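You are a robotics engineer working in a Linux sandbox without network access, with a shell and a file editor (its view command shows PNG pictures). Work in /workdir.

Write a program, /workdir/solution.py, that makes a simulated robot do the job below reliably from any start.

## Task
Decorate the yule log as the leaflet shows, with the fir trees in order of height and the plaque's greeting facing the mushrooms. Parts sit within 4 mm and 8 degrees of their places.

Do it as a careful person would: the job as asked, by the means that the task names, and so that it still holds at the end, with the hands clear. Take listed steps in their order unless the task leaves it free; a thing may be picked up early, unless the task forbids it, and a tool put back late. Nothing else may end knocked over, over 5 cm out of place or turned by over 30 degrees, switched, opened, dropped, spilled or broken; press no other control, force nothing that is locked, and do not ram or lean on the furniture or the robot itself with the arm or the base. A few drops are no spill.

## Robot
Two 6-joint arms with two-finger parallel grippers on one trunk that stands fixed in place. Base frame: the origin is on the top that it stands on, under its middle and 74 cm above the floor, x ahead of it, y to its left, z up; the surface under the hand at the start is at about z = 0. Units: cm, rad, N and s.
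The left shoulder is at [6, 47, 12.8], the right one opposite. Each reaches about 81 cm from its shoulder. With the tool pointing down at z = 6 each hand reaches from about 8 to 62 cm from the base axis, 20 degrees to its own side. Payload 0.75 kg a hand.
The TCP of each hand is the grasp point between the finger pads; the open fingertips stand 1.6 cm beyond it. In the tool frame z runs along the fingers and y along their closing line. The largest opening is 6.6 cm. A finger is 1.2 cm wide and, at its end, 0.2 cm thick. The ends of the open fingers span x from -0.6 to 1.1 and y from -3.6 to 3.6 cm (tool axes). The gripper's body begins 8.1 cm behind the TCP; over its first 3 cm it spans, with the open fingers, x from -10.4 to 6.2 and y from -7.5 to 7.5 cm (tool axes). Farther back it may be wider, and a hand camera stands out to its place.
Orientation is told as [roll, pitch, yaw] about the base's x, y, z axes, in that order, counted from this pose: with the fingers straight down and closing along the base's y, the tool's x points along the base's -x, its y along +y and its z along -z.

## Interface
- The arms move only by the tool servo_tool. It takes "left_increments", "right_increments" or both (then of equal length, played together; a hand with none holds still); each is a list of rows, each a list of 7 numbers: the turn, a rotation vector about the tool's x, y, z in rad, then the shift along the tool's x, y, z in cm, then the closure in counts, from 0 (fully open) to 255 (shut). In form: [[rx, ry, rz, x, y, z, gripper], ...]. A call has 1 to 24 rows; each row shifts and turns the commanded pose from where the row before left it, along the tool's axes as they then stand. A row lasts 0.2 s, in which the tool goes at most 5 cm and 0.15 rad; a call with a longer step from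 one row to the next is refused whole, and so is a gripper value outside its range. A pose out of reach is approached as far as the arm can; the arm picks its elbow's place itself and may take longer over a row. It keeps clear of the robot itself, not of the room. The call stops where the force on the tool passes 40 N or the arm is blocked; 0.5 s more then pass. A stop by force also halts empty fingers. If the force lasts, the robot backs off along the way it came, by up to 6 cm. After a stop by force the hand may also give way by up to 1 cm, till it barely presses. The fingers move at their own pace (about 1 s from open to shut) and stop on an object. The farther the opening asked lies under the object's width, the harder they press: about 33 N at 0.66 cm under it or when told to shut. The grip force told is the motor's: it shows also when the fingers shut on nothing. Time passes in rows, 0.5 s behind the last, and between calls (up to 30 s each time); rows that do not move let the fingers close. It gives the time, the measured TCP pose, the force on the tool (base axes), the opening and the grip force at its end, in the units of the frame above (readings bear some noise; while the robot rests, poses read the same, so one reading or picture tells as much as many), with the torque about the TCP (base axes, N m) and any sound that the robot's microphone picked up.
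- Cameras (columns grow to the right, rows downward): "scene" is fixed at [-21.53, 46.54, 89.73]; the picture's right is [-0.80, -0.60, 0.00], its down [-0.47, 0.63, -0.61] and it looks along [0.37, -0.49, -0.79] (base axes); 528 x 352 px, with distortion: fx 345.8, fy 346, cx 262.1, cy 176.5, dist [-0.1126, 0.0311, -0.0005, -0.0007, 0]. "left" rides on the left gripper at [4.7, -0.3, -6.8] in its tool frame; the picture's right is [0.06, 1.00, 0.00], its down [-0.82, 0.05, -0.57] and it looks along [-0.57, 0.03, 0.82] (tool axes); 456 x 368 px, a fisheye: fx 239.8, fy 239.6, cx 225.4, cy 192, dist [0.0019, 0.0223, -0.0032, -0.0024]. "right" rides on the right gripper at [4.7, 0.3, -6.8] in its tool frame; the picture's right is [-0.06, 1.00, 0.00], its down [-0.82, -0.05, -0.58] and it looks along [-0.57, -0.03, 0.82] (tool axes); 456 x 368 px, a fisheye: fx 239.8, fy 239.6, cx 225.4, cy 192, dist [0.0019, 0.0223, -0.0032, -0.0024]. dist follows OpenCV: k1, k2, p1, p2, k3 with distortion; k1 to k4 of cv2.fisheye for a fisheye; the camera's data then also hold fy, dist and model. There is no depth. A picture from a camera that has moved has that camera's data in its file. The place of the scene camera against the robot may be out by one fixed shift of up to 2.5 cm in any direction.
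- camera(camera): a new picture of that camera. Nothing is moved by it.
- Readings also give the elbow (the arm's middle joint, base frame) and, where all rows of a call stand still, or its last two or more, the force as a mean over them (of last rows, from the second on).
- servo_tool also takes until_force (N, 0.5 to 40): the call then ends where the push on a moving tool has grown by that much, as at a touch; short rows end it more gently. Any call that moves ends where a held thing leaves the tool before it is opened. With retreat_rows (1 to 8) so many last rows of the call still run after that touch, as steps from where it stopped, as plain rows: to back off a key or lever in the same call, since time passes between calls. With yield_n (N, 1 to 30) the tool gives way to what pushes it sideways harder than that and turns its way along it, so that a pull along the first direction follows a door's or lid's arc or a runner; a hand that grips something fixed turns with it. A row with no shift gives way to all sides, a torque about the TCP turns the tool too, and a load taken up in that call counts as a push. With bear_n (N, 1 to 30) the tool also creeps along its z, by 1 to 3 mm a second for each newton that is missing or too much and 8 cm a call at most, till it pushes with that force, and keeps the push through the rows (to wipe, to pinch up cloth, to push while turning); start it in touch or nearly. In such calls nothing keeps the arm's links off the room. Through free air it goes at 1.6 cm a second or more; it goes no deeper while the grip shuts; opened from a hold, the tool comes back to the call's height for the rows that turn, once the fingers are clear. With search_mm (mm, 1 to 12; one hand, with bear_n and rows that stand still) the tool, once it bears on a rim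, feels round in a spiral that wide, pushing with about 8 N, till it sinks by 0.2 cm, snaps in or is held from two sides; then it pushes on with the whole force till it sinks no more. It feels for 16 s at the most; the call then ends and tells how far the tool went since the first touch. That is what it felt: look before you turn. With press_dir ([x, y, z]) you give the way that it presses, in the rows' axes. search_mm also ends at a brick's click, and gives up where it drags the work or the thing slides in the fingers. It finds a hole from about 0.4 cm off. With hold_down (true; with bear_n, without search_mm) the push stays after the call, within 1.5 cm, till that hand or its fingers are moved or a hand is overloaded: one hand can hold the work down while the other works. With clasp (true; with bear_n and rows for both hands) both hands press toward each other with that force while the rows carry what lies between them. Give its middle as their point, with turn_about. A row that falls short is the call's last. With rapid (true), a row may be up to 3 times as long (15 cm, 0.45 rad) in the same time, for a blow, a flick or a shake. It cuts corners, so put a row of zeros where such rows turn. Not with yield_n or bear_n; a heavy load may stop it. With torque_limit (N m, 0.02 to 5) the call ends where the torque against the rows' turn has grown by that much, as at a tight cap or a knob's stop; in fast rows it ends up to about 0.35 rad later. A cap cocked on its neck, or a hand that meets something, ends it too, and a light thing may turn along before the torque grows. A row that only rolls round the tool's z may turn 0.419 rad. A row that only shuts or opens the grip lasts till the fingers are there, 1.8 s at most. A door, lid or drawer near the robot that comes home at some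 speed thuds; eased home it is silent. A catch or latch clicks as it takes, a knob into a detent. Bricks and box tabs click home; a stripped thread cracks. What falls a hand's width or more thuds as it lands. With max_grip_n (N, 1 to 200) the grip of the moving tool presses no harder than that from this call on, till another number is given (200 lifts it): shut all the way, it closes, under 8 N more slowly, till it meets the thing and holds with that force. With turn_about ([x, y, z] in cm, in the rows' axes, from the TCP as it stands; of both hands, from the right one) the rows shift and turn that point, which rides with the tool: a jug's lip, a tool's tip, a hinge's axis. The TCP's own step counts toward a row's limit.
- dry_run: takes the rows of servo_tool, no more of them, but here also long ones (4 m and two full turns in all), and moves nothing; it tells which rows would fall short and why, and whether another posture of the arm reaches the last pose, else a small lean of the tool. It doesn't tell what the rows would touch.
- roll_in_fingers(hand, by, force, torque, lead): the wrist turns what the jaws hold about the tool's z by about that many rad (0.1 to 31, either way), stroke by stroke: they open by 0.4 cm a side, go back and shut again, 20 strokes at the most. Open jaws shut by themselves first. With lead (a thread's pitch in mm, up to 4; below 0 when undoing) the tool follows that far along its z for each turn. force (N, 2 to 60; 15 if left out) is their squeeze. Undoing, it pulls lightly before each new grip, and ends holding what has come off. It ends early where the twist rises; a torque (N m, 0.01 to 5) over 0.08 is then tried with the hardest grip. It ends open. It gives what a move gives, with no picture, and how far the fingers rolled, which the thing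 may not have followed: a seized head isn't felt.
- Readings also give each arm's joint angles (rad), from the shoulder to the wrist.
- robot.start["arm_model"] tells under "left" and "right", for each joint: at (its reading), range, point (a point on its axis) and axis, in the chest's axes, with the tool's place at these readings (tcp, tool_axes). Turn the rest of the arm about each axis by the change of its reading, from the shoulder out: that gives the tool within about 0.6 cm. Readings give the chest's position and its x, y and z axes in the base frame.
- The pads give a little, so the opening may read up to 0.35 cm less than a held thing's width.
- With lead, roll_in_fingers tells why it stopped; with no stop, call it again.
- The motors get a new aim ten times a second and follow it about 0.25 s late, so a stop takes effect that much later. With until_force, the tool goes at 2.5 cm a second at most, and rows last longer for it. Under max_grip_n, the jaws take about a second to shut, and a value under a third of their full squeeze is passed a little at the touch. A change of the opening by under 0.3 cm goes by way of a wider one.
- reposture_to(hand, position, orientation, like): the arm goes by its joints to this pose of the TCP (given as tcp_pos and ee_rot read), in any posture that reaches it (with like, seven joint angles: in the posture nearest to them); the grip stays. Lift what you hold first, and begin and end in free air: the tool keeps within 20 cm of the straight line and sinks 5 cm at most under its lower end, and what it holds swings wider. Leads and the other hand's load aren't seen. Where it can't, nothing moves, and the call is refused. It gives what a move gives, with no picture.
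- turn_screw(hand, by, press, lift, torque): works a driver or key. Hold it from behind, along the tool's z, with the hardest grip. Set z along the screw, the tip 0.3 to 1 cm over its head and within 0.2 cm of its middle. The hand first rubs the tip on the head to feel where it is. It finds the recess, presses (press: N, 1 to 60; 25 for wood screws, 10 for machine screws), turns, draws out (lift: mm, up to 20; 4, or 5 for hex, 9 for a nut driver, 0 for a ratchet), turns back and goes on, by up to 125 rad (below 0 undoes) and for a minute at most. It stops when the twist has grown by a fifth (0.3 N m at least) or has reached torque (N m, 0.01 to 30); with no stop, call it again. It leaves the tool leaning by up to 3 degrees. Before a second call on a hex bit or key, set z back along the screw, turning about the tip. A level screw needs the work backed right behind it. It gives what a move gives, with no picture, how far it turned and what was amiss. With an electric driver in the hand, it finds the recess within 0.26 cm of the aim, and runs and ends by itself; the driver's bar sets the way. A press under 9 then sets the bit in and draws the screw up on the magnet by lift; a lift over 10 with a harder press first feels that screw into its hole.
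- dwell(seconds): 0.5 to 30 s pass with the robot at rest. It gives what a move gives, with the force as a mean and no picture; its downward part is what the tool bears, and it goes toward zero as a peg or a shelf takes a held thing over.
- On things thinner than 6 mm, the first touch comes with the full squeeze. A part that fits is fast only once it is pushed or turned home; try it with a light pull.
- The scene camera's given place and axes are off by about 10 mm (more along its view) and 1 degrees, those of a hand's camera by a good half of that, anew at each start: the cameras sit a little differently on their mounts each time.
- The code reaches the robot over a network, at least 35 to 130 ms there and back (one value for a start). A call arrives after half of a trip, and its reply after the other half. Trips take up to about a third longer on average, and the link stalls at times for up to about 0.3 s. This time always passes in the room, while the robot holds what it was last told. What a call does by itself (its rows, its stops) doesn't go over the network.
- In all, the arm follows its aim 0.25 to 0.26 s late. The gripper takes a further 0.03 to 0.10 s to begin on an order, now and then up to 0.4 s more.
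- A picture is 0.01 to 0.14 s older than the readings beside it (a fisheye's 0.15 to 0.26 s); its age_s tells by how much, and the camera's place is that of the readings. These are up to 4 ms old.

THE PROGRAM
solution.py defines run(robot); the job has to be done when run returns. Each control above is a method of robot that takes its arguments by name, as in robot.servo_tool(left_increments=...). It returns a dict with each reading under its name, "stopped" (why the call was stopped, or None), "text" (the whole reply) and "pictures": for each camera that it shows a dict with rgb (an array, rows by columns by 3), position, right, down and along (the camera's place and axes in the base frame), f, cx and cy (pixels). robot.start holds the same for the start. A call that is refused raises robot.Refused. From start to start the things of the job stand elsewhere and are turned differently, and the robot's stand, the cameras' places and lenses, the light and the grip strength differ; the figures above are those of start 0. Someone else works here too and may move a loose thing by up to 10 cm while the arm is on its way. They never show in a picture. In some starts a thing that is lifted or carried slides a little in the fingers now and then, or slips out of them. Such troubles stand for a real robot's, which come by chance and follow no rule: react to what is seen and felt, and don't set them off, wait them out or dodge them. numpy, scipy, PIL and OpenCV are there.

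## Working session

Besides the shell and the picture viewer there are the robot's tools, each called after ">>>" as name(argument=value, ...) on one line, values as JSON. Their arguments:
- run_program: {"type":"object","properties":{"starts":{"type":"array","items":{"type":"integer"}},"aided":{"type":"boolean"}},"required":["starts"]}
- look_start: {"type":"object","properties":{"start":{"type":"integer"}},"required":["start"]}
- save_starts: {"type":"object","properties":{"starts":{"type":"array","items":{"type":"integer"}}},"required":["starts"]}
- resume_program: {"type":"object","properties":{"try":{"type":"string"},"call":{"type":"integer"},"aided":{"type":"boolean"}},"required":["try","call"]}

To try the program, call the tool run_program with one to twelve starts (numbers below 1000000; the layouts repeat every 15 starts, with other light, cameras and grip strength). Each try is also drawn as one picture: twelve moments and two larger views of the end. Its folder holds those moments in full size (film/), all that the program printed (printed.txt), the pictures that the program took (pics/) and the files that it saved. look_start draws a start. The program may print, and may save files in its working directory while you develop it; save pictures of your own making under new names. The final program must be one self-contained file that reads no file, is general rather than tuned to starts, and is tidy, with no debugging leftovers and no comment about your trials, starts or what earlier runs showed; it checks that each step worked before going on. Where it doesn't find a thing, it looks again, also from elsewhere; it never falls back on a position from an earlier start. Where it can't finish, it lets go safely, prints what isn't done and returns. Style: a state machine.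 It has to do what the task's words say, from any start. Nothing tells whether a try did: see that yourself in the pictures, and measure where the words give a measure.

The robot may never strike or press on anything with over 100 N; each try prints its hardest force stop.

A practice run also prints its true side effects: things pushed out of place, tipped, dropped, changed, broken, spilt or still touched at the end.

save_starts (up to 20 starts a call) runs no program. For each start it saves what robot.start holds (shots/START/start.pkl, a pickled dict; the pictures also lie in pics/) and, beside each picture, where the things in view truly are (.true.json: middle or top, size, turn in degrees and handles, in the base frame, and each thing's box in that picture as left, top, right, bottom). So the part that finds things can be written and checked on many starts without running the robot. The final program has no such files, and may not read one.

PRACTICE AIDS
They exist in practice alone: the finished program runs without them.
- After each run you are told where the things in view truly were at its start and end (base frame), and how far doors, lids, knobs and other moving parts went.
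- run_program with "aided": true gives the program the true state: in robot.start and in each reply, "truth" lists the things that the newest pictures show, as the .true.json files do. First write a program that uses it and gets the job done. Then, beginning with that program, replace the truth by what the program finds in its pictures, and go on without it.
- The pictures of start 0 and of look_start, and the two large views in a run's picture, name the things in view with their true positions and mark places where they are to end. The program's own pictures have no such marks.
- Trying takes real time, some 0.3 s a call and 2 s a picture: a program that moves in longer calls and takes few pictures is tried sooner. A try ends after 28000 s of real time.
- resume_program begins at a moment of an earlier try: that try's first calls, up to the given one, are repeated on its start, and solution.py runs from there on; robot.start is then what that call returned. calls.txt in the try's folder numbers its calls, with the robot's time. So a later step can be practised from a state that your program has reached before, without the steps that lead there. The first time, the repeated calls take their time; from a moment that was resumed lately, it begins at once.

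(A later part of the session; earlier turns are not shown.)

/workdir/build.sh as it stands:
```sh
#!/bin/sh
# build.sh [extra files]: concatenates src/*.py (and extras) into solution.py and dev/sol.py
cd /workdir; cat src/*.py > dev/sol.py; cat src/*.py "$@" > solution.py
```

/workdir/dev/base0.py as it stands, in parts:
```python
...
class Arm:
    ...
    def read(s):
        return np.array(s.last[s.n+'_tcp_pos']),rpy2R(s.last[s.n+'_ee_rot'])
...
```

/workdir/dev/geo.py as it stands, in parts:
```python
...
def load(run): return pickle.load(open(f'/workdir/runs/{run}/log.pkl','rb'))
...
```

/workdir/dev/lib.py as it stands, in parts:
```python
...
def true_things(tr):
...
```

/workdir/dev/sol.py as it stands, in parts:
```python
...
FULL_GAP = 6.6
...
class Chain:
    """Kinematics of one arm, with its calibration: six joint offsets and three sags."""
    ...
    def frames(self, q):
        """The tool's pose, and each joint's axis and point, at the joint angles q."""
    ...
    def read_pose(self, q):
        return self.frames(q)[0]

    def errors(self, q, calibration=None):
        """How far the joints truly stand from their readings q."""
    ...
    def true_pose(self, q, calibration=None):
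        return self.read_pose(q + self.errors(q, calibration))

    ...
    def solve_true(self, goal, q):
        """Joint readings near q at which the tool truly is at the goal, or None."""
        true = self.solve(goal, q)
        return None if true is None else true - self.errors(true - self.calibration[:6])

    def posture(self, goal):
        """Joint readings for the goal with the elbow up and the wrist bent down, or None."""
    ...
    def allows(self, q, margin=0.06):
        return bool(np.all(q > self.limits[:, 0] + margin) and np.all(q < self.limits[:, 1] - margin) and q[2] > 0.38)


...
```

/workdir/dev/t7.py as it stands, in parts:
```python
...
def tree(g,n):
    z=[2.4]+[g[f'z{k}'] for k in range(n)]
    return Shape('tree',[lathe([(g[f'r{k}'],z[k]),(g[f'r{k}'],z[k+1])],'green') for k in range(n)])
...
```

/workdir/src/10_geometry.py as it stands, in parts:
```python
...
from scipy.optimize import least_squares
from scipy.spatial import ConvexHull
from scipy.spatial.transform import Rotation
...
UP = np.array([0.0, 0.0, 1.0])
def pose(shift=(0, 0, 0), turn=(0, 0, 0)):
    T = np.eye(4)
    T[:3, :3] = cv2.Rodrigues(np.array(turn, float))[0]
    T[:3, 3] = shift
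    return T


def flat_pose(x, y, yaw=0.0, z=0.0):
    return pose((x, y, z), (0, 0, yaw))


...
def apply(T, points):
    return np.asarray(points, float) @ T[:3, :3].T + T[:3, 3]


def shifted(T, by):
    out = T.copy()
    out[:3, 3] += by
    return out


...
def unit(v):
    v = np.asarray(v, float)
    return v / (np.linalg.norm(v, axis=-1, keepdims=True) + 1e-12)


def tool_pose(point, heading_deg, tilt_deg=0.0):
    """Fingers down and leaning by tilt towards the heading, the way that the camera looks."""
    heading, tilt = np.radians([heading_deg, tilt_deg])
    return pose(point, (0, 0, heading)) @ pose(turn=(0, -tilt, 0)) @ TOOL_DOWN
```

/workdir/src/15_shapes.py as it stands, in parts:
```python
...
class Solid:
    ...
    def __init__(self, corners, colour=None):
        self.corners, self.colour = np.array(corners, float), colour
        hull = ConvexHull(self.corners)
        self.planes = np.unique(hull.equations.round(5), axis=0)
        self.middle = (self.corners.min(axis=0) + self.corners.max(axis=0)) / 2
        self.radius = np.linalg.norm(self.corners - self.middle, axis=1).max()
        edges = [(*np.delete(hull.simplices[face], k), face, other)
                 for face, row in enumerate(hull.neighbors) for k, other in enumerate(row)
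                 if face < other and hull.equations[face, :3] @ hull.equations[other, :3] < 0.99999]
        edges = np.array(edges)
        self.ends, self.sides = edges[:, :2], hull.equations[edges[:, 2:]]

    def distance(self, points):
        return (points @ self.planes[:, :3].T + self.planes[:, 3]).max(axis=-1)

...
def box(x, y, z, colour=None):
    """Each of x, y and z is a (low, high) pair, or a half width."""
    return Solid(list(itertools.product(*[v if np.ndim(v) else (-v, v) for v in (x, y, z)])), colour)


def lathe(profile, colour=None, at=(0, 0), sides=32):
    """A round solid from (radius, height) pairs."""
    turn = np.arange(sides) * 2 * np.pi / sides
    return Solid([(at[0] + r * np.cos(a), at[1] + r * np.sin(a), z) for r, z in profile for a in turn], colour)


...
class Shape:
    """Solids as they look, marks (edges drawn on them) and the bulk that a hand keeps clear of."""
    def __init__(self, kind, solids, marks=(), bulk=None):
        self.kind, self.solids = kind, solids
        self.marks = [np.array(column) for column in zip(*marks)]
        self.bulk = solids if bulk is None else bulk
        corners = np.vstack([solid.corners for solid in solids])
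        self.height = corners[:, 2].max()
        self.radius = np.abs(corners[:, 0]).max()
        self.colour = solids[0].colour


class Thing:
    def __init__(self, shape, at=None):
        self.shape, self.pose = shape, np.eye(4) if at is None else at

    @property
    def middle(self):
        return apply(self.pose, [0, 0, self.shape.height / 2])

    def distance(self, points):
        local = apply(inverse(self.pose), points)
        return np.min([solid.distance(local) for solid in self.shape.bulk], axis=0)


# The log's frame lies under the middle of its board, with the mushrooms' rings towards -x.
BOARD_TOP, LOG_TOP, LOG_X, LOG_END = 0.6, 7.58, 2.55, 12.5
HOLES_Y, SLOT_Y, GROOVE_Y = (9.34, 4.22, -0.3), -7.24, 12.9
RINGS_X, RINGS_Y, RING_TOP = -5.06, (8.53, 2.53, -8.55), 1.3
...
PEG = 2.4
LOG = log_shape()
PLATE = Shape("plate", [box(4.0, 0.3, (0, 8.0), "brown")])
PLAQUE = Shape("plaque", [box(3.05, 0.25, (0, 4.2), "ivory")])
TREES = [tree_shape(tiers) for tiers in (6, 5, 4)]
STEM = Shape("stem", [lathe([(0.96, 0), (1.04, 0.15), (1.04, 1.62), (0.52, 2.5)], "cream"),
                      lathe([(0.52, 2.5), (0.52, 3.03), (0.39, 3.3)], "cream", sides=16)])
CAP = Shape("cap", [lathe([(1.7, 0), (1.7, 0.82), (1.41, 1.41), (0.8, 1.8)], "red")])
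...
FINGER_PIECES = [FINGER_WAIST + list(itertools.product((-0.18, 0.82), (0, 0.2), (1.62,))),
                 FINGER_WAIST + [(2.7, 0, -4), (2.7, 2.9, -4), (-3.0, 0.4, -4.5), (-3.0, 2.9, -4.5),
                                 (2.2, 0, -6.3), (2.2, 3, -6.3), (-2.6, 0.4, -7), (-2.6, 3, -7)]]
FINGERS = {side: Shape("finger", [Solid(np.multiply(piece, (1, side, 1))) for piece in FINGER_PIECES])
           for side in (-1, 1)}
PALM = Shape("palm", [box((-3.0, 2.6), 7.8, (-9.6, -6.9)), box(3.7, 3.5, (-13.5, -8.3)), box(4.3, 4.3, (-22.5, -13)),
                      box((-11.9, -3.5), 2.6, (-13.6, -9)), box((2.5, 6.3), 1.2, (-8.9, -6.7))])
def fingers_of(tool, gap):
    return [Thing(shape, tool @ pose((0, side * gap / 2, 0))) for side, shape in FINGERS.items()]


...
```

View /workdir/view/a.png

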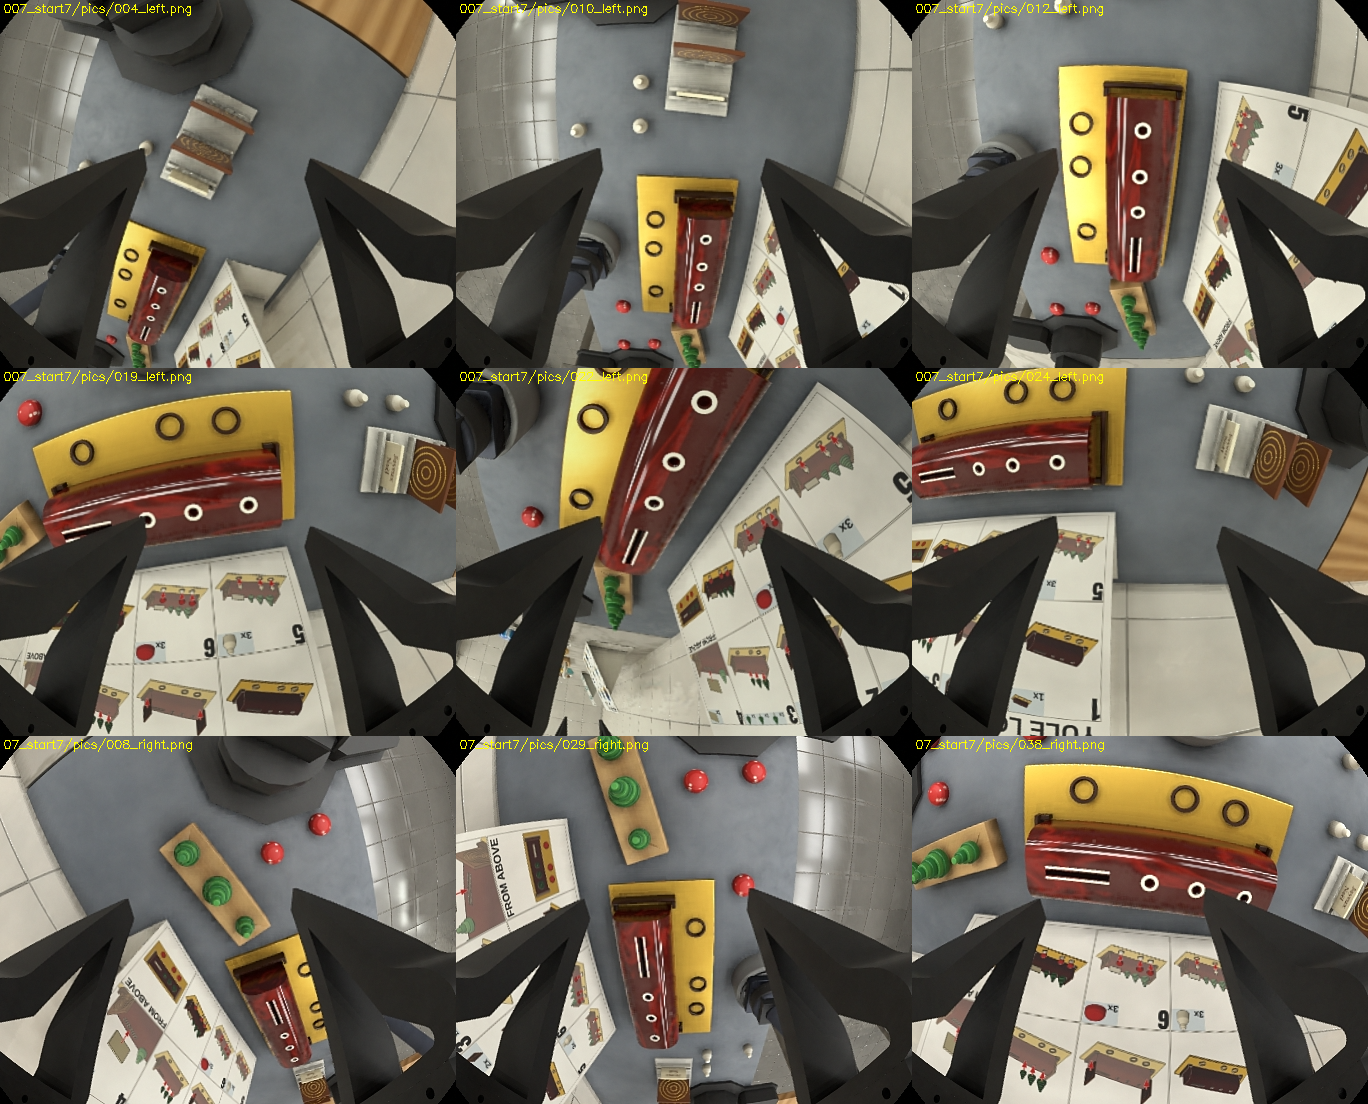

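```bash
cd /workdir && python - <<'E'
import re
p='src/10_geometry.py';s=open(p).read()
s=s.replace("from scipy.spatial import ConvexHull","from scipy.sparse.csgraph import dijkstra\nfrom scipy.spatial import ConvexHull")
open(p,'w').write(s)
p='src/15_shapes.py';s=open(p).read()
s=s.replace("""        self.ends, self.sides = edges[:, :2], hull.equations[edges[:, 2:]]
""","""        self.ends, self.sides = edges[:, :2], hull.equations[edges[:, 2:]]
        self.triangles = self.corners[hull.simplices]
""")
s=s.replace("""        self.colour = solids[0].colour


class Thing:""","""        self.colour = solids[0].colour
        self.centre = (corners.min(axis=0) + corners.max(axis=0)) / 2
        self.extent = np.linalg.norm(corners - self.centre, axis=1).max()

    def skin(self, spacing):
        \"\"\"Points all over the bulk, about that far apart.\"\"\"
        points = [solid.corners for solid in self.bulk]
        for triangle in np.concatenate([solid.triangles for solid in self.bulk]):
            count = int(2 * np.linalg.norm(np.ptp(triangle, axis=0)) / spacing) + 1
            shares = [(i, j, count - i - j) for i in range(count + 1) for j in range(count + 1 - i)]
            points.append(np.array(shares) @ triangle / count)
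        points = np.vstack(points)
        return points[np.unique(np.round(points / spacing), axis=0, return_index=True)[1]]


class Thing:""")
open(p,'w').write(s)
E
cat > src/40_planning.py <<'E'


# ---------------------------------------------------------------- keeping clear

MAST = Shape("mast", [lathe([(r, 0), (r, top)], sides=12) for r, top in ((5.0, 4.5), (3.7, 13), (2.1, 70))])
ARM_BASE = Shape("arm base", [lathe([(r, 0), (r, top)], sides=16) for r, top in ((11.0, 2), (7.0, 17))])
WALL = Shape("wall", [box((46.5, 50), 70, (0, 70))])
LINK = Shape("link", [lathe([(3.2, -2), (3.2, 32)], sides=8)])
PALM_SKIN, LINK_SKIN = PALM.skin(1.4), LINK.skin(3.0)
FINGER_SKIN = FINGERS[1].skin(0.8)
# The robot refuses to bring these points of a hand nearer than the last number to the axis of its own base.
GUARDED = np.array([(x, y, z, 11.3) for x in (-2.2, 2.2) for y in np.linspace(-7.6, 7.6, 7) for z in (-9.5, -7)]
                   + [(x, y, z, 11.3) for x in (-3, 0, 3) for y in (-3, 0, 3) for z in (-20, -16, -12, -9)]
                   + [(x, side * (FULL_GAP / 2 + y), z, 10.3) for piece in FINGER_PIECES for x, y, z in piece
                      for side in (-1, 1)])
TRAVEL_ROOM, LEAST_ROOM, AMPLE_ROOM = 1.8, 0.3, 1.4


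def link_pose(a, b):
    axis = np.cross(UP, b - a)
    return pose(a, unit(axis) * np.arctan2(np.linalg.norm(axis), (b - a)[2]))


def body_of(chain, q, gap):
    """An arm as things that the other arm keeps clear of."""
    tool, _, joints = chain.frames(q + chain.errors(q))
    return [*fingers_of(tool, gap), Thing(PALM, tool), Thing(LINK, link_pose(joints[2], joints[4]))]


class Planner:
    """Postures and routes for one arm, with a given opening and load, among obstacles."""

    def __init__(self, chain, obstacles, gap, load=None):
        self.chain, self.obstacles = chain, obstacles
        fingers = FINGER_SKIN + (0, gap / 2, 0)
        cargo = np.zeros((0, 3)) if load is None else apply(load.pose, load.shape.skin(0.8))
        self.points = np.vstack([cargo, fingers, fingers * (1, -1, 1), PALM_SKIN])
        self.allowance = np.r_[np.interp(self.points[:, 2], (-16, -7, 0, 1.6), (2.0, 1.3, 0.45, 0.25)),
                               np.full(len(LINK_SKIN), 2.5)]

    def room(self, q, allowance):
        """For the robot's own rule, the table and each obstacle: its distance from the arm, in allowances."""
        tool, _, joints = self.chain.frames(q + self.chain.errors(q))
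        points = np.vstack([apply(tool, self.points), apply(link_pose(joints[2], joints[4]), LINK_SKIN)])
        allowance = np.broadcast_to(allowance, len(points))
        guarded = apply(self.chain.read_pose(q), GUARDED[:, :3]) - self.chain.points[1]
        guarded[:, 2] = np.maximum(guarded[:, 2], 0)
        out = [LEAST_ROOM + (np.linalg.norm(guarded, axis=1) - GUARDED[:, 3]).min(), (points[:, 2] / allowance).min()]
        for thing in self.obstacles:
            away = points - apply(thing.pose, thing.shape.centre)
            near = np.einsum("ij,ij->i", away, away) < (thing.shape.extent + 3.5) ** 2
            out.append((thing.distance(points[near]) / allowance[near]).min() if near.any() else AMPLE_ROOM)
        return np.minimum(out, AMPLE_ROOM)

    def stance(self, tool, moves=()):
        """What it costs to work at a pose and shift from there by each of the moves; infinite if it can't be done."""
        q = self.chain.posture(tool)
        if q is None:
            return np.inf
        rooms, strain = [], 0.0
        for move in ((0, 0, 0), *moves):
            q = self.chain.solve_true(shifted(tool, move), q)
            if q is None or not self.chain.allows(q, 0.12):
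                return np.inf
            rooms.append(self.room(q, self.allowance))
            if rooms[-1].min() < LEAST_ROOM:
                return np.inf
            strain = max(strain, 2 * max(0.9 - q[2], 0) ** 2 + max(0.7 - q[4], 0) + 0.02 * q[5] ** 2 + 0.1 * q[3] ** 2)
        return strain + np.square(AMPLE_ROOM - np.min(rooms, axis=0)).sum()

    def waypoints(self, start, end):
        ends = [self.chain.true_pose(q) for q in (start, end)]
        found = [self.chain.solve_true(shifted(T, rise * UP), q)
                 for T, q in zip(ends, (start, end)) for rise in (2.5, 5, 8, 12, 17)]
        side = np.sign(self.chain.points[0, 1])
        for T in (*ends, self.chain.true_pose((start + end) / 2)):
            for place in itertools.product((13, 19), (6 * side, 16 * side, 26 * side), (17, 24)):
                found.append(self.chain.posture(shifted(T, place - T[:3, 3])))
        return [q for q in found if q is not None and self.chain.allows(q)]

    def route(self, start, end, step):
        """Joint readings, about step apart at the hand, of a short way that keeps clear; None if there is none."""
        nodes = np.array([start, end, *self.waypoints(start, end)])
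        places = np.array([self.chain.true_pose(q)[:3, 3] for q in nodes])
        lengths = np.maximum(np.linalg.norm(places[:, None] - places, axis=2), 14 * np.abs(nodes[:, None] - nodes).max(axis=2))
        costs = lengths + 4 + 0.1 * (places[:, 2:] + places[:, 2])
        tight = np.array([self.room(q, TRAVEL_ROOM) for q in (start, end)])

        def between(a, b, spacing):
            return np.linspace(nodes[a], nodes[b], int(lengths[a, b] / spacing) + 2)[1:]

        def is_clear(q):
            off = np.linalg.norm(places[:2] - self.chain.true_pose(q)[:3, 3], axis=1, keepdims=True)
            return np.all(self.room(q, TRAVEL_ROOM) >= np.minimum((tight - 0.15 + 0.06 * off).min(axis=0), 1.0))

        checked = set()
        while True:
            total, before = dijkstra(costs, indices=0, return_predecessors=True)
            if np.isinf(total[1]):
                return None
            legs, node = [], 1
            while node:
                legs.insert(0, (before[node], node))
                node = before[node]
            for a, b in legs:
                if (a, b) not in checked and not all(is_clear(q) for q in between(a, b, 1.5)):
                    costs[a, b] = costs[b, a] = np.inf
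                    break
                checked.add((a, b))
            else:
                return [q for a, b in legs for q in (*between(a, b, step), nodes[b])]


# ---------------------------------------------------------------- grips and seats

CONTACT = np.array([0.32, 0.0, 1.15])
ROUND, TWO_WAYS, ONE_WAY = np.radians(np.arange(0, 360, 15)), (0.0, np.pi), (0.0,)
SLOT_DEPTH, SOCKET_DEPTH = 1.5, 0.8


def grip(point, tilt, heading=0):
    """The tool's pose in a part's frame, with the pads closing on that point."""
    return tool_pose(point, heading, tilt) @ pose(-CONTACT)


class Kind:
    """How parts of one shape are handled: grips with their costs, the turns that change nothing,
    the width between the pads, and how deep they go into their seats."""

    def __init__(self, point, tilts, turns, width, depth, headings=(0,)):
        self.grips = [(((tilt - 25) / 30) ** 2, grip(apply(flat_pose(0, 0, np.radians(heading)), point), tilt, heading))
                      for tilt in tilts for heading in headings]
        self.turns = [flat_pose(0, 0, turn) for turn in turns]
        self.width, self.depth = width, depth


TILTS = (-15, -5, 5, 15, 25, 35)
KINDS = {PLATE: Kind((-2.9, 0, 7.15), range(5, 56, 10), TWO_WAYS, 0.6, 1.4),
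         PLAQUE: Kind((-1.0, 0, 3.0), TILTS, ONE_WAY, 0.5, SLOT_DEPTH, headings=(0, 180)),
         STEM: Kind((0, 0, 1.45), TILTS, ROUND, 2.08, RING_TOP - BOARD_TOP),
         CAP: Kind((0, 0, 0.8), TILTS, ROUND, 3.4, SOCKET_DEPTH),
         **{tree: Kind((0, 0, 3.35), TILTS, ROUND, 2 * tree.radius, PEG) for tree in TREES}}
# The leaflet's steps, each as a shape and its seats in the log's frame.
STEPS = [(PLATE, [flat_pose(LOG_X, side * GROOVE_Y, 0, BOARD_TOP) for side in (1, -1)]),
         *((tree, [flat_pose(LOG_X, y, 0, LOG_TOP - PEG)]) for tree, y in zip(TREES, HOLES_Y)),
         (PLAQUE, [flat_pose(LOG_X, SLOT_Y, -np.pi / 2, LOG_TOP - SLOT_DEPTH)]),
         (STEM, [flat_pose(RINGS_X, y, 0, BOARD_TOP) for y in RINGS_Y]),
         (CAP, [flat_pose(RINGS_X, y, 0, BOARD_TOP + STEM.height - SOCKET_DEPTH) for y in RINGS_Y])]
E
./build.sh
cat >> dev/lib.py <<'E'
import json,glob
def layout(s):
    st=pickle.load(open(f'/workdir/shots/{s}/start.pkl','rb'));seen={}
    for f in glob.glob(f'/workdir/shots/{s}/pics/*.true.json'):
        d=json.load(open(f))
        for x in (d if isinstance(d,list) else d.get('things',d)): seen[(x['name'],tuple(x['centre']))]=x
    return st,true_things(seen.values())
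E
cat > dev/p1.py <<'E'
from lib import *
print(len(PALM_SKIN),len(FINGER_SKIN),len(LINK_SKIN))
def hd(T):return round(np.degrees(np.arctan2(T[0,1],-T[1,1]))+180)%360
for s in map(int,sys.argv[1:]):
    st,T=layout(s);ch={c:Chain(st,c) for c in('left','right')};t0=time.time()
    fix=[Thing(MAST),Thing(WALL)]+[Thing(ARM_BASE,flat_pose(*c.points[0,:2])) for c in ch.values()]
    log=[t for t in T if t.shape is LOG][0];print('== start',s,len(T),log.pose[:2,3])
    for shape,seats in STEPS:
        K=KINDS[shape];parts=[t for t in T if t.shape is shape];c='right' if shape.kind in('tree','cap') else 'left'
        def best(c,at,gap,part,mv):
            P=Planner(ch[c],fix+[t for t in T if t is not part],gap)
            return [min(((P.stance(at@r@g,[mv*UP]),hd(at@r@g)) for r in K.turns)) for _,g in K.grips]
        f=lambda r:' '.join('   -    ' if np.isinf(a) else f'{a:3.1f}@{h:<4}' for a,h in r)
        for part in parts: print(f'{shape.kind:6} pick {part.pose[0,3]:5.1f} {part.pose[1,3]:5.1f}',f(best(c,part.pose,K.width+2,part,4)))
        for part,seat in zip(parts,seats):
            at=log.pose@seat;cc='right' if shape is PLATE and seat[1,3]<0 else c
            print(f'{shape.kind:6} seat {at[0,3]:5.1f} {at[1,3]:5.1f}',f(best(cc,at,K.width+.9,part,K.depth+2)));part.pose=at
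    print(round(time.time()-t0,1))
E
cd dev && python p1.py 0 3
```

```text
596 203 106
== start 0 16 [16.5 -2.2]
plate  pick  20.1  35.7 0.3@215  0.1@215  0.1@215  0.1@215  0.2@215  0.2@215 
plate  pick  23.2  31.1 0.1@35   0.1@35   0.1@35   0.1@35   0.2@35   0.2@35  
plate  seat  19.1  10.7 1.2@0    0.8@0    0.4@0    0.3@0    0.8@0    1.3@0   
plate  seat  19.1 -15.1 1.2@0    0.8@0    0.4@0    0.3@0    0.8@0    1.3@0   
tree   pick  26.6 -35.3 0.0@96   0.0@81   0.0@36   0.0@66   0.1@81   0.2@276 
tree   seat  19.1   7.1 0.1@315  0.1@300  0.0@75   0.0@75   0.0@75   0.0@105 
tree   pick  25.6 -41.9 0.0@21   0.0@21   0.0@21   0.0@6    0.1@96   0.2@96  
tree   seat  19.1   2.0 0.1@330  0.0@90   0.0@75   0.0@75   0.0@75   0.1@105 
tree   pick  27.6 -28.8 0.1@291  0.1@276  0.0@81   0.0@81   0.1@351  0.2@126 
tree   seat  19.1  -2.5 0.0@90   0.0@90   0.0@75   0.0@75   0.0@90   0.1@120 
plaque pick  26.4  26.6 0.0@35   0.0@215  0.0@35   0.1@215  0.0@35   0.1@215  0.1@35   0.1@215  0.1@35   0.1@215  0.1@35   0.1@215 
plaque seat  19.1  -9.4    -     0.2@90      -        -     0.2@270     -     0.0@270     -     0.0@270     -        -        -    
stem   pick   0.4  20.5 0.0@301  0.0@256  0.0@256  0.1@316  0.1@316  0.2@1   
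stem   pick  11.6  25.3 0.0@264  0.0@264  0.0@279  0.1@339  0.1@339  0.2@174 
stem   pick   2.6  16.5 0.0@297  0.0@297  0.0@297  0.1@312  0.1@207  0.1@162 
stem   seat  11.4   6.3 1.6@120  1.4@165  2.9@330  1.4@315  1.8@315  2.1@315 
stem   seat  11.4   0.3    -     2.3@225  1.7@0       -        -        -    
stem   seat  11.4 -10.8    -     0.4@180  0.3@345  1.0@330     -        -    
cap    pick   3.6 -23.5 0.3@90   0.1@90   0.1@120  0.4@30   0.7@30   0.9@345 
cap    pick  16.9 -22.5 0.3@311  0.2@296  0.2@86   0.4@116  0.7@131  1.0@116 
cap    pick   2.9 -34.5 0.3@102     -        -        -        -        -    
cap    seat  11.4   6.3 1.4@135  0.7@165  0.3@15   0.6@30      -        -    
cap    seat  11.4   0.3    -     0.6@0    0.2@30      -        -        -    
cap    seat  11.4 -10.8 0.0@180  0.1@180  0.1@345  0.1@15   0.1@15   0.1@30  
13.3
== start 3 16 [16.5  2.8]
plate  pick  26.2  36.7 0.0@21   0.0@21   0.1@201     -        -        -    
plate  pick  28.2  31.5 0.0@21   0.0@21   0.1@21   0.1@21   0.2@21   0.2@21  
plate  seat  19.1  15.7 1.2@0    0.8@0    0.4@0    0.3@0    0.8@0    1.3@0   
plate  seat  19.1 -10.1 1.2@0    0.8@0    0.4@0    0.3@0    0.8@0    1.4@0   
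tree   pick  20.0 -30.9 0.0@61   0.0@46   0.0@46   0.0@76   0.1@76   0.2@271 
tree   seat  19.1  12.1 0.2@270     -        -     0.1@75   0.0@75   0.0@60  
tree   pick  18.3 -37.2 0.0@46   0.0@46   0.1@31   0.8@256  0.2@256  0.2@271 
tree   seat  19.1   7.0 0.1@315  0.1@300  0.0@75   0.0@75   0.0@75   0.0@105 
tree   pick  21.6 -24.5 0.0@61   0.0@61   0.0@61   0.0@91   0.1@106  0.2@316 
tree   seat  19.1   2.5 0.1@330  0.0@90   0.0@75   0.0@75   0.0@75   0.1@105 
plaque pick  30.2  26.4 0.2@21   0.1@201  0.0@21   0.1@201  0.0@21   0.1@201  0.1@21   0.1@201  0.1@21   0.8@201  0.2@21      -    
plaque seat  19.1  -4.4    -     0.2@90   0.0@270  0.2@90   0.0@270  0.3@90   0.0@270     -     0.0@270     -        -        -    
stem   pick   1.2  30.7 0.0@249  0.0@249  0.0@249  0.1@114  0.2@129  0.2@9   
stem   pick  13.8  24.5 0.1@38   0.0@263  0.0@263  0.1@233  0.1@233  0.2@203 
stem   pick   4.2  19.5 0.0@300  0.0@270  0.0@270  0.1@210  0.1@330  0.2@15  
stem   seat  11.4  11.3 0.6@180  0.7@180  2.7@330  1.0@15   1.0@345  1.3@345 
stem   seat  11.4   5.3 2.0@120  0.3@165  1.3@0    1.0@345  2.4@315  3.0@315 
stem   seat  11.4  -5.8 1.7@240  0.8@195  0.2@345  1.4@330     -        -    
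cap    pick   7.6 -19.1 0.3@81   0.1@81   0.1@81   0.4@21   0.7@21   0.9@336 
cap    pick   7.4 -26.2 0.3@92   0.1@92   0.1@62   0.4@167  0.7@167  0.9@332 
cap    pick  -0.1 -30.8 0.3@105  0.1@105  0.1@105  0.4@330  0.7@345  0.9@225 
cap    seat  11.4  11.3 1.6@180  0.5@195  0.6@15   0.6@30   1.9@75      -    
cap    seat  11.4   5.3 0.5@120  0.1@165  0.0@15   1.0@345     -        -    
cap    seat  11.4  -5.8 1.2@120  0.4@330  0.1@345  0.6@15   1.3@300  1.3@45  
11.7
```

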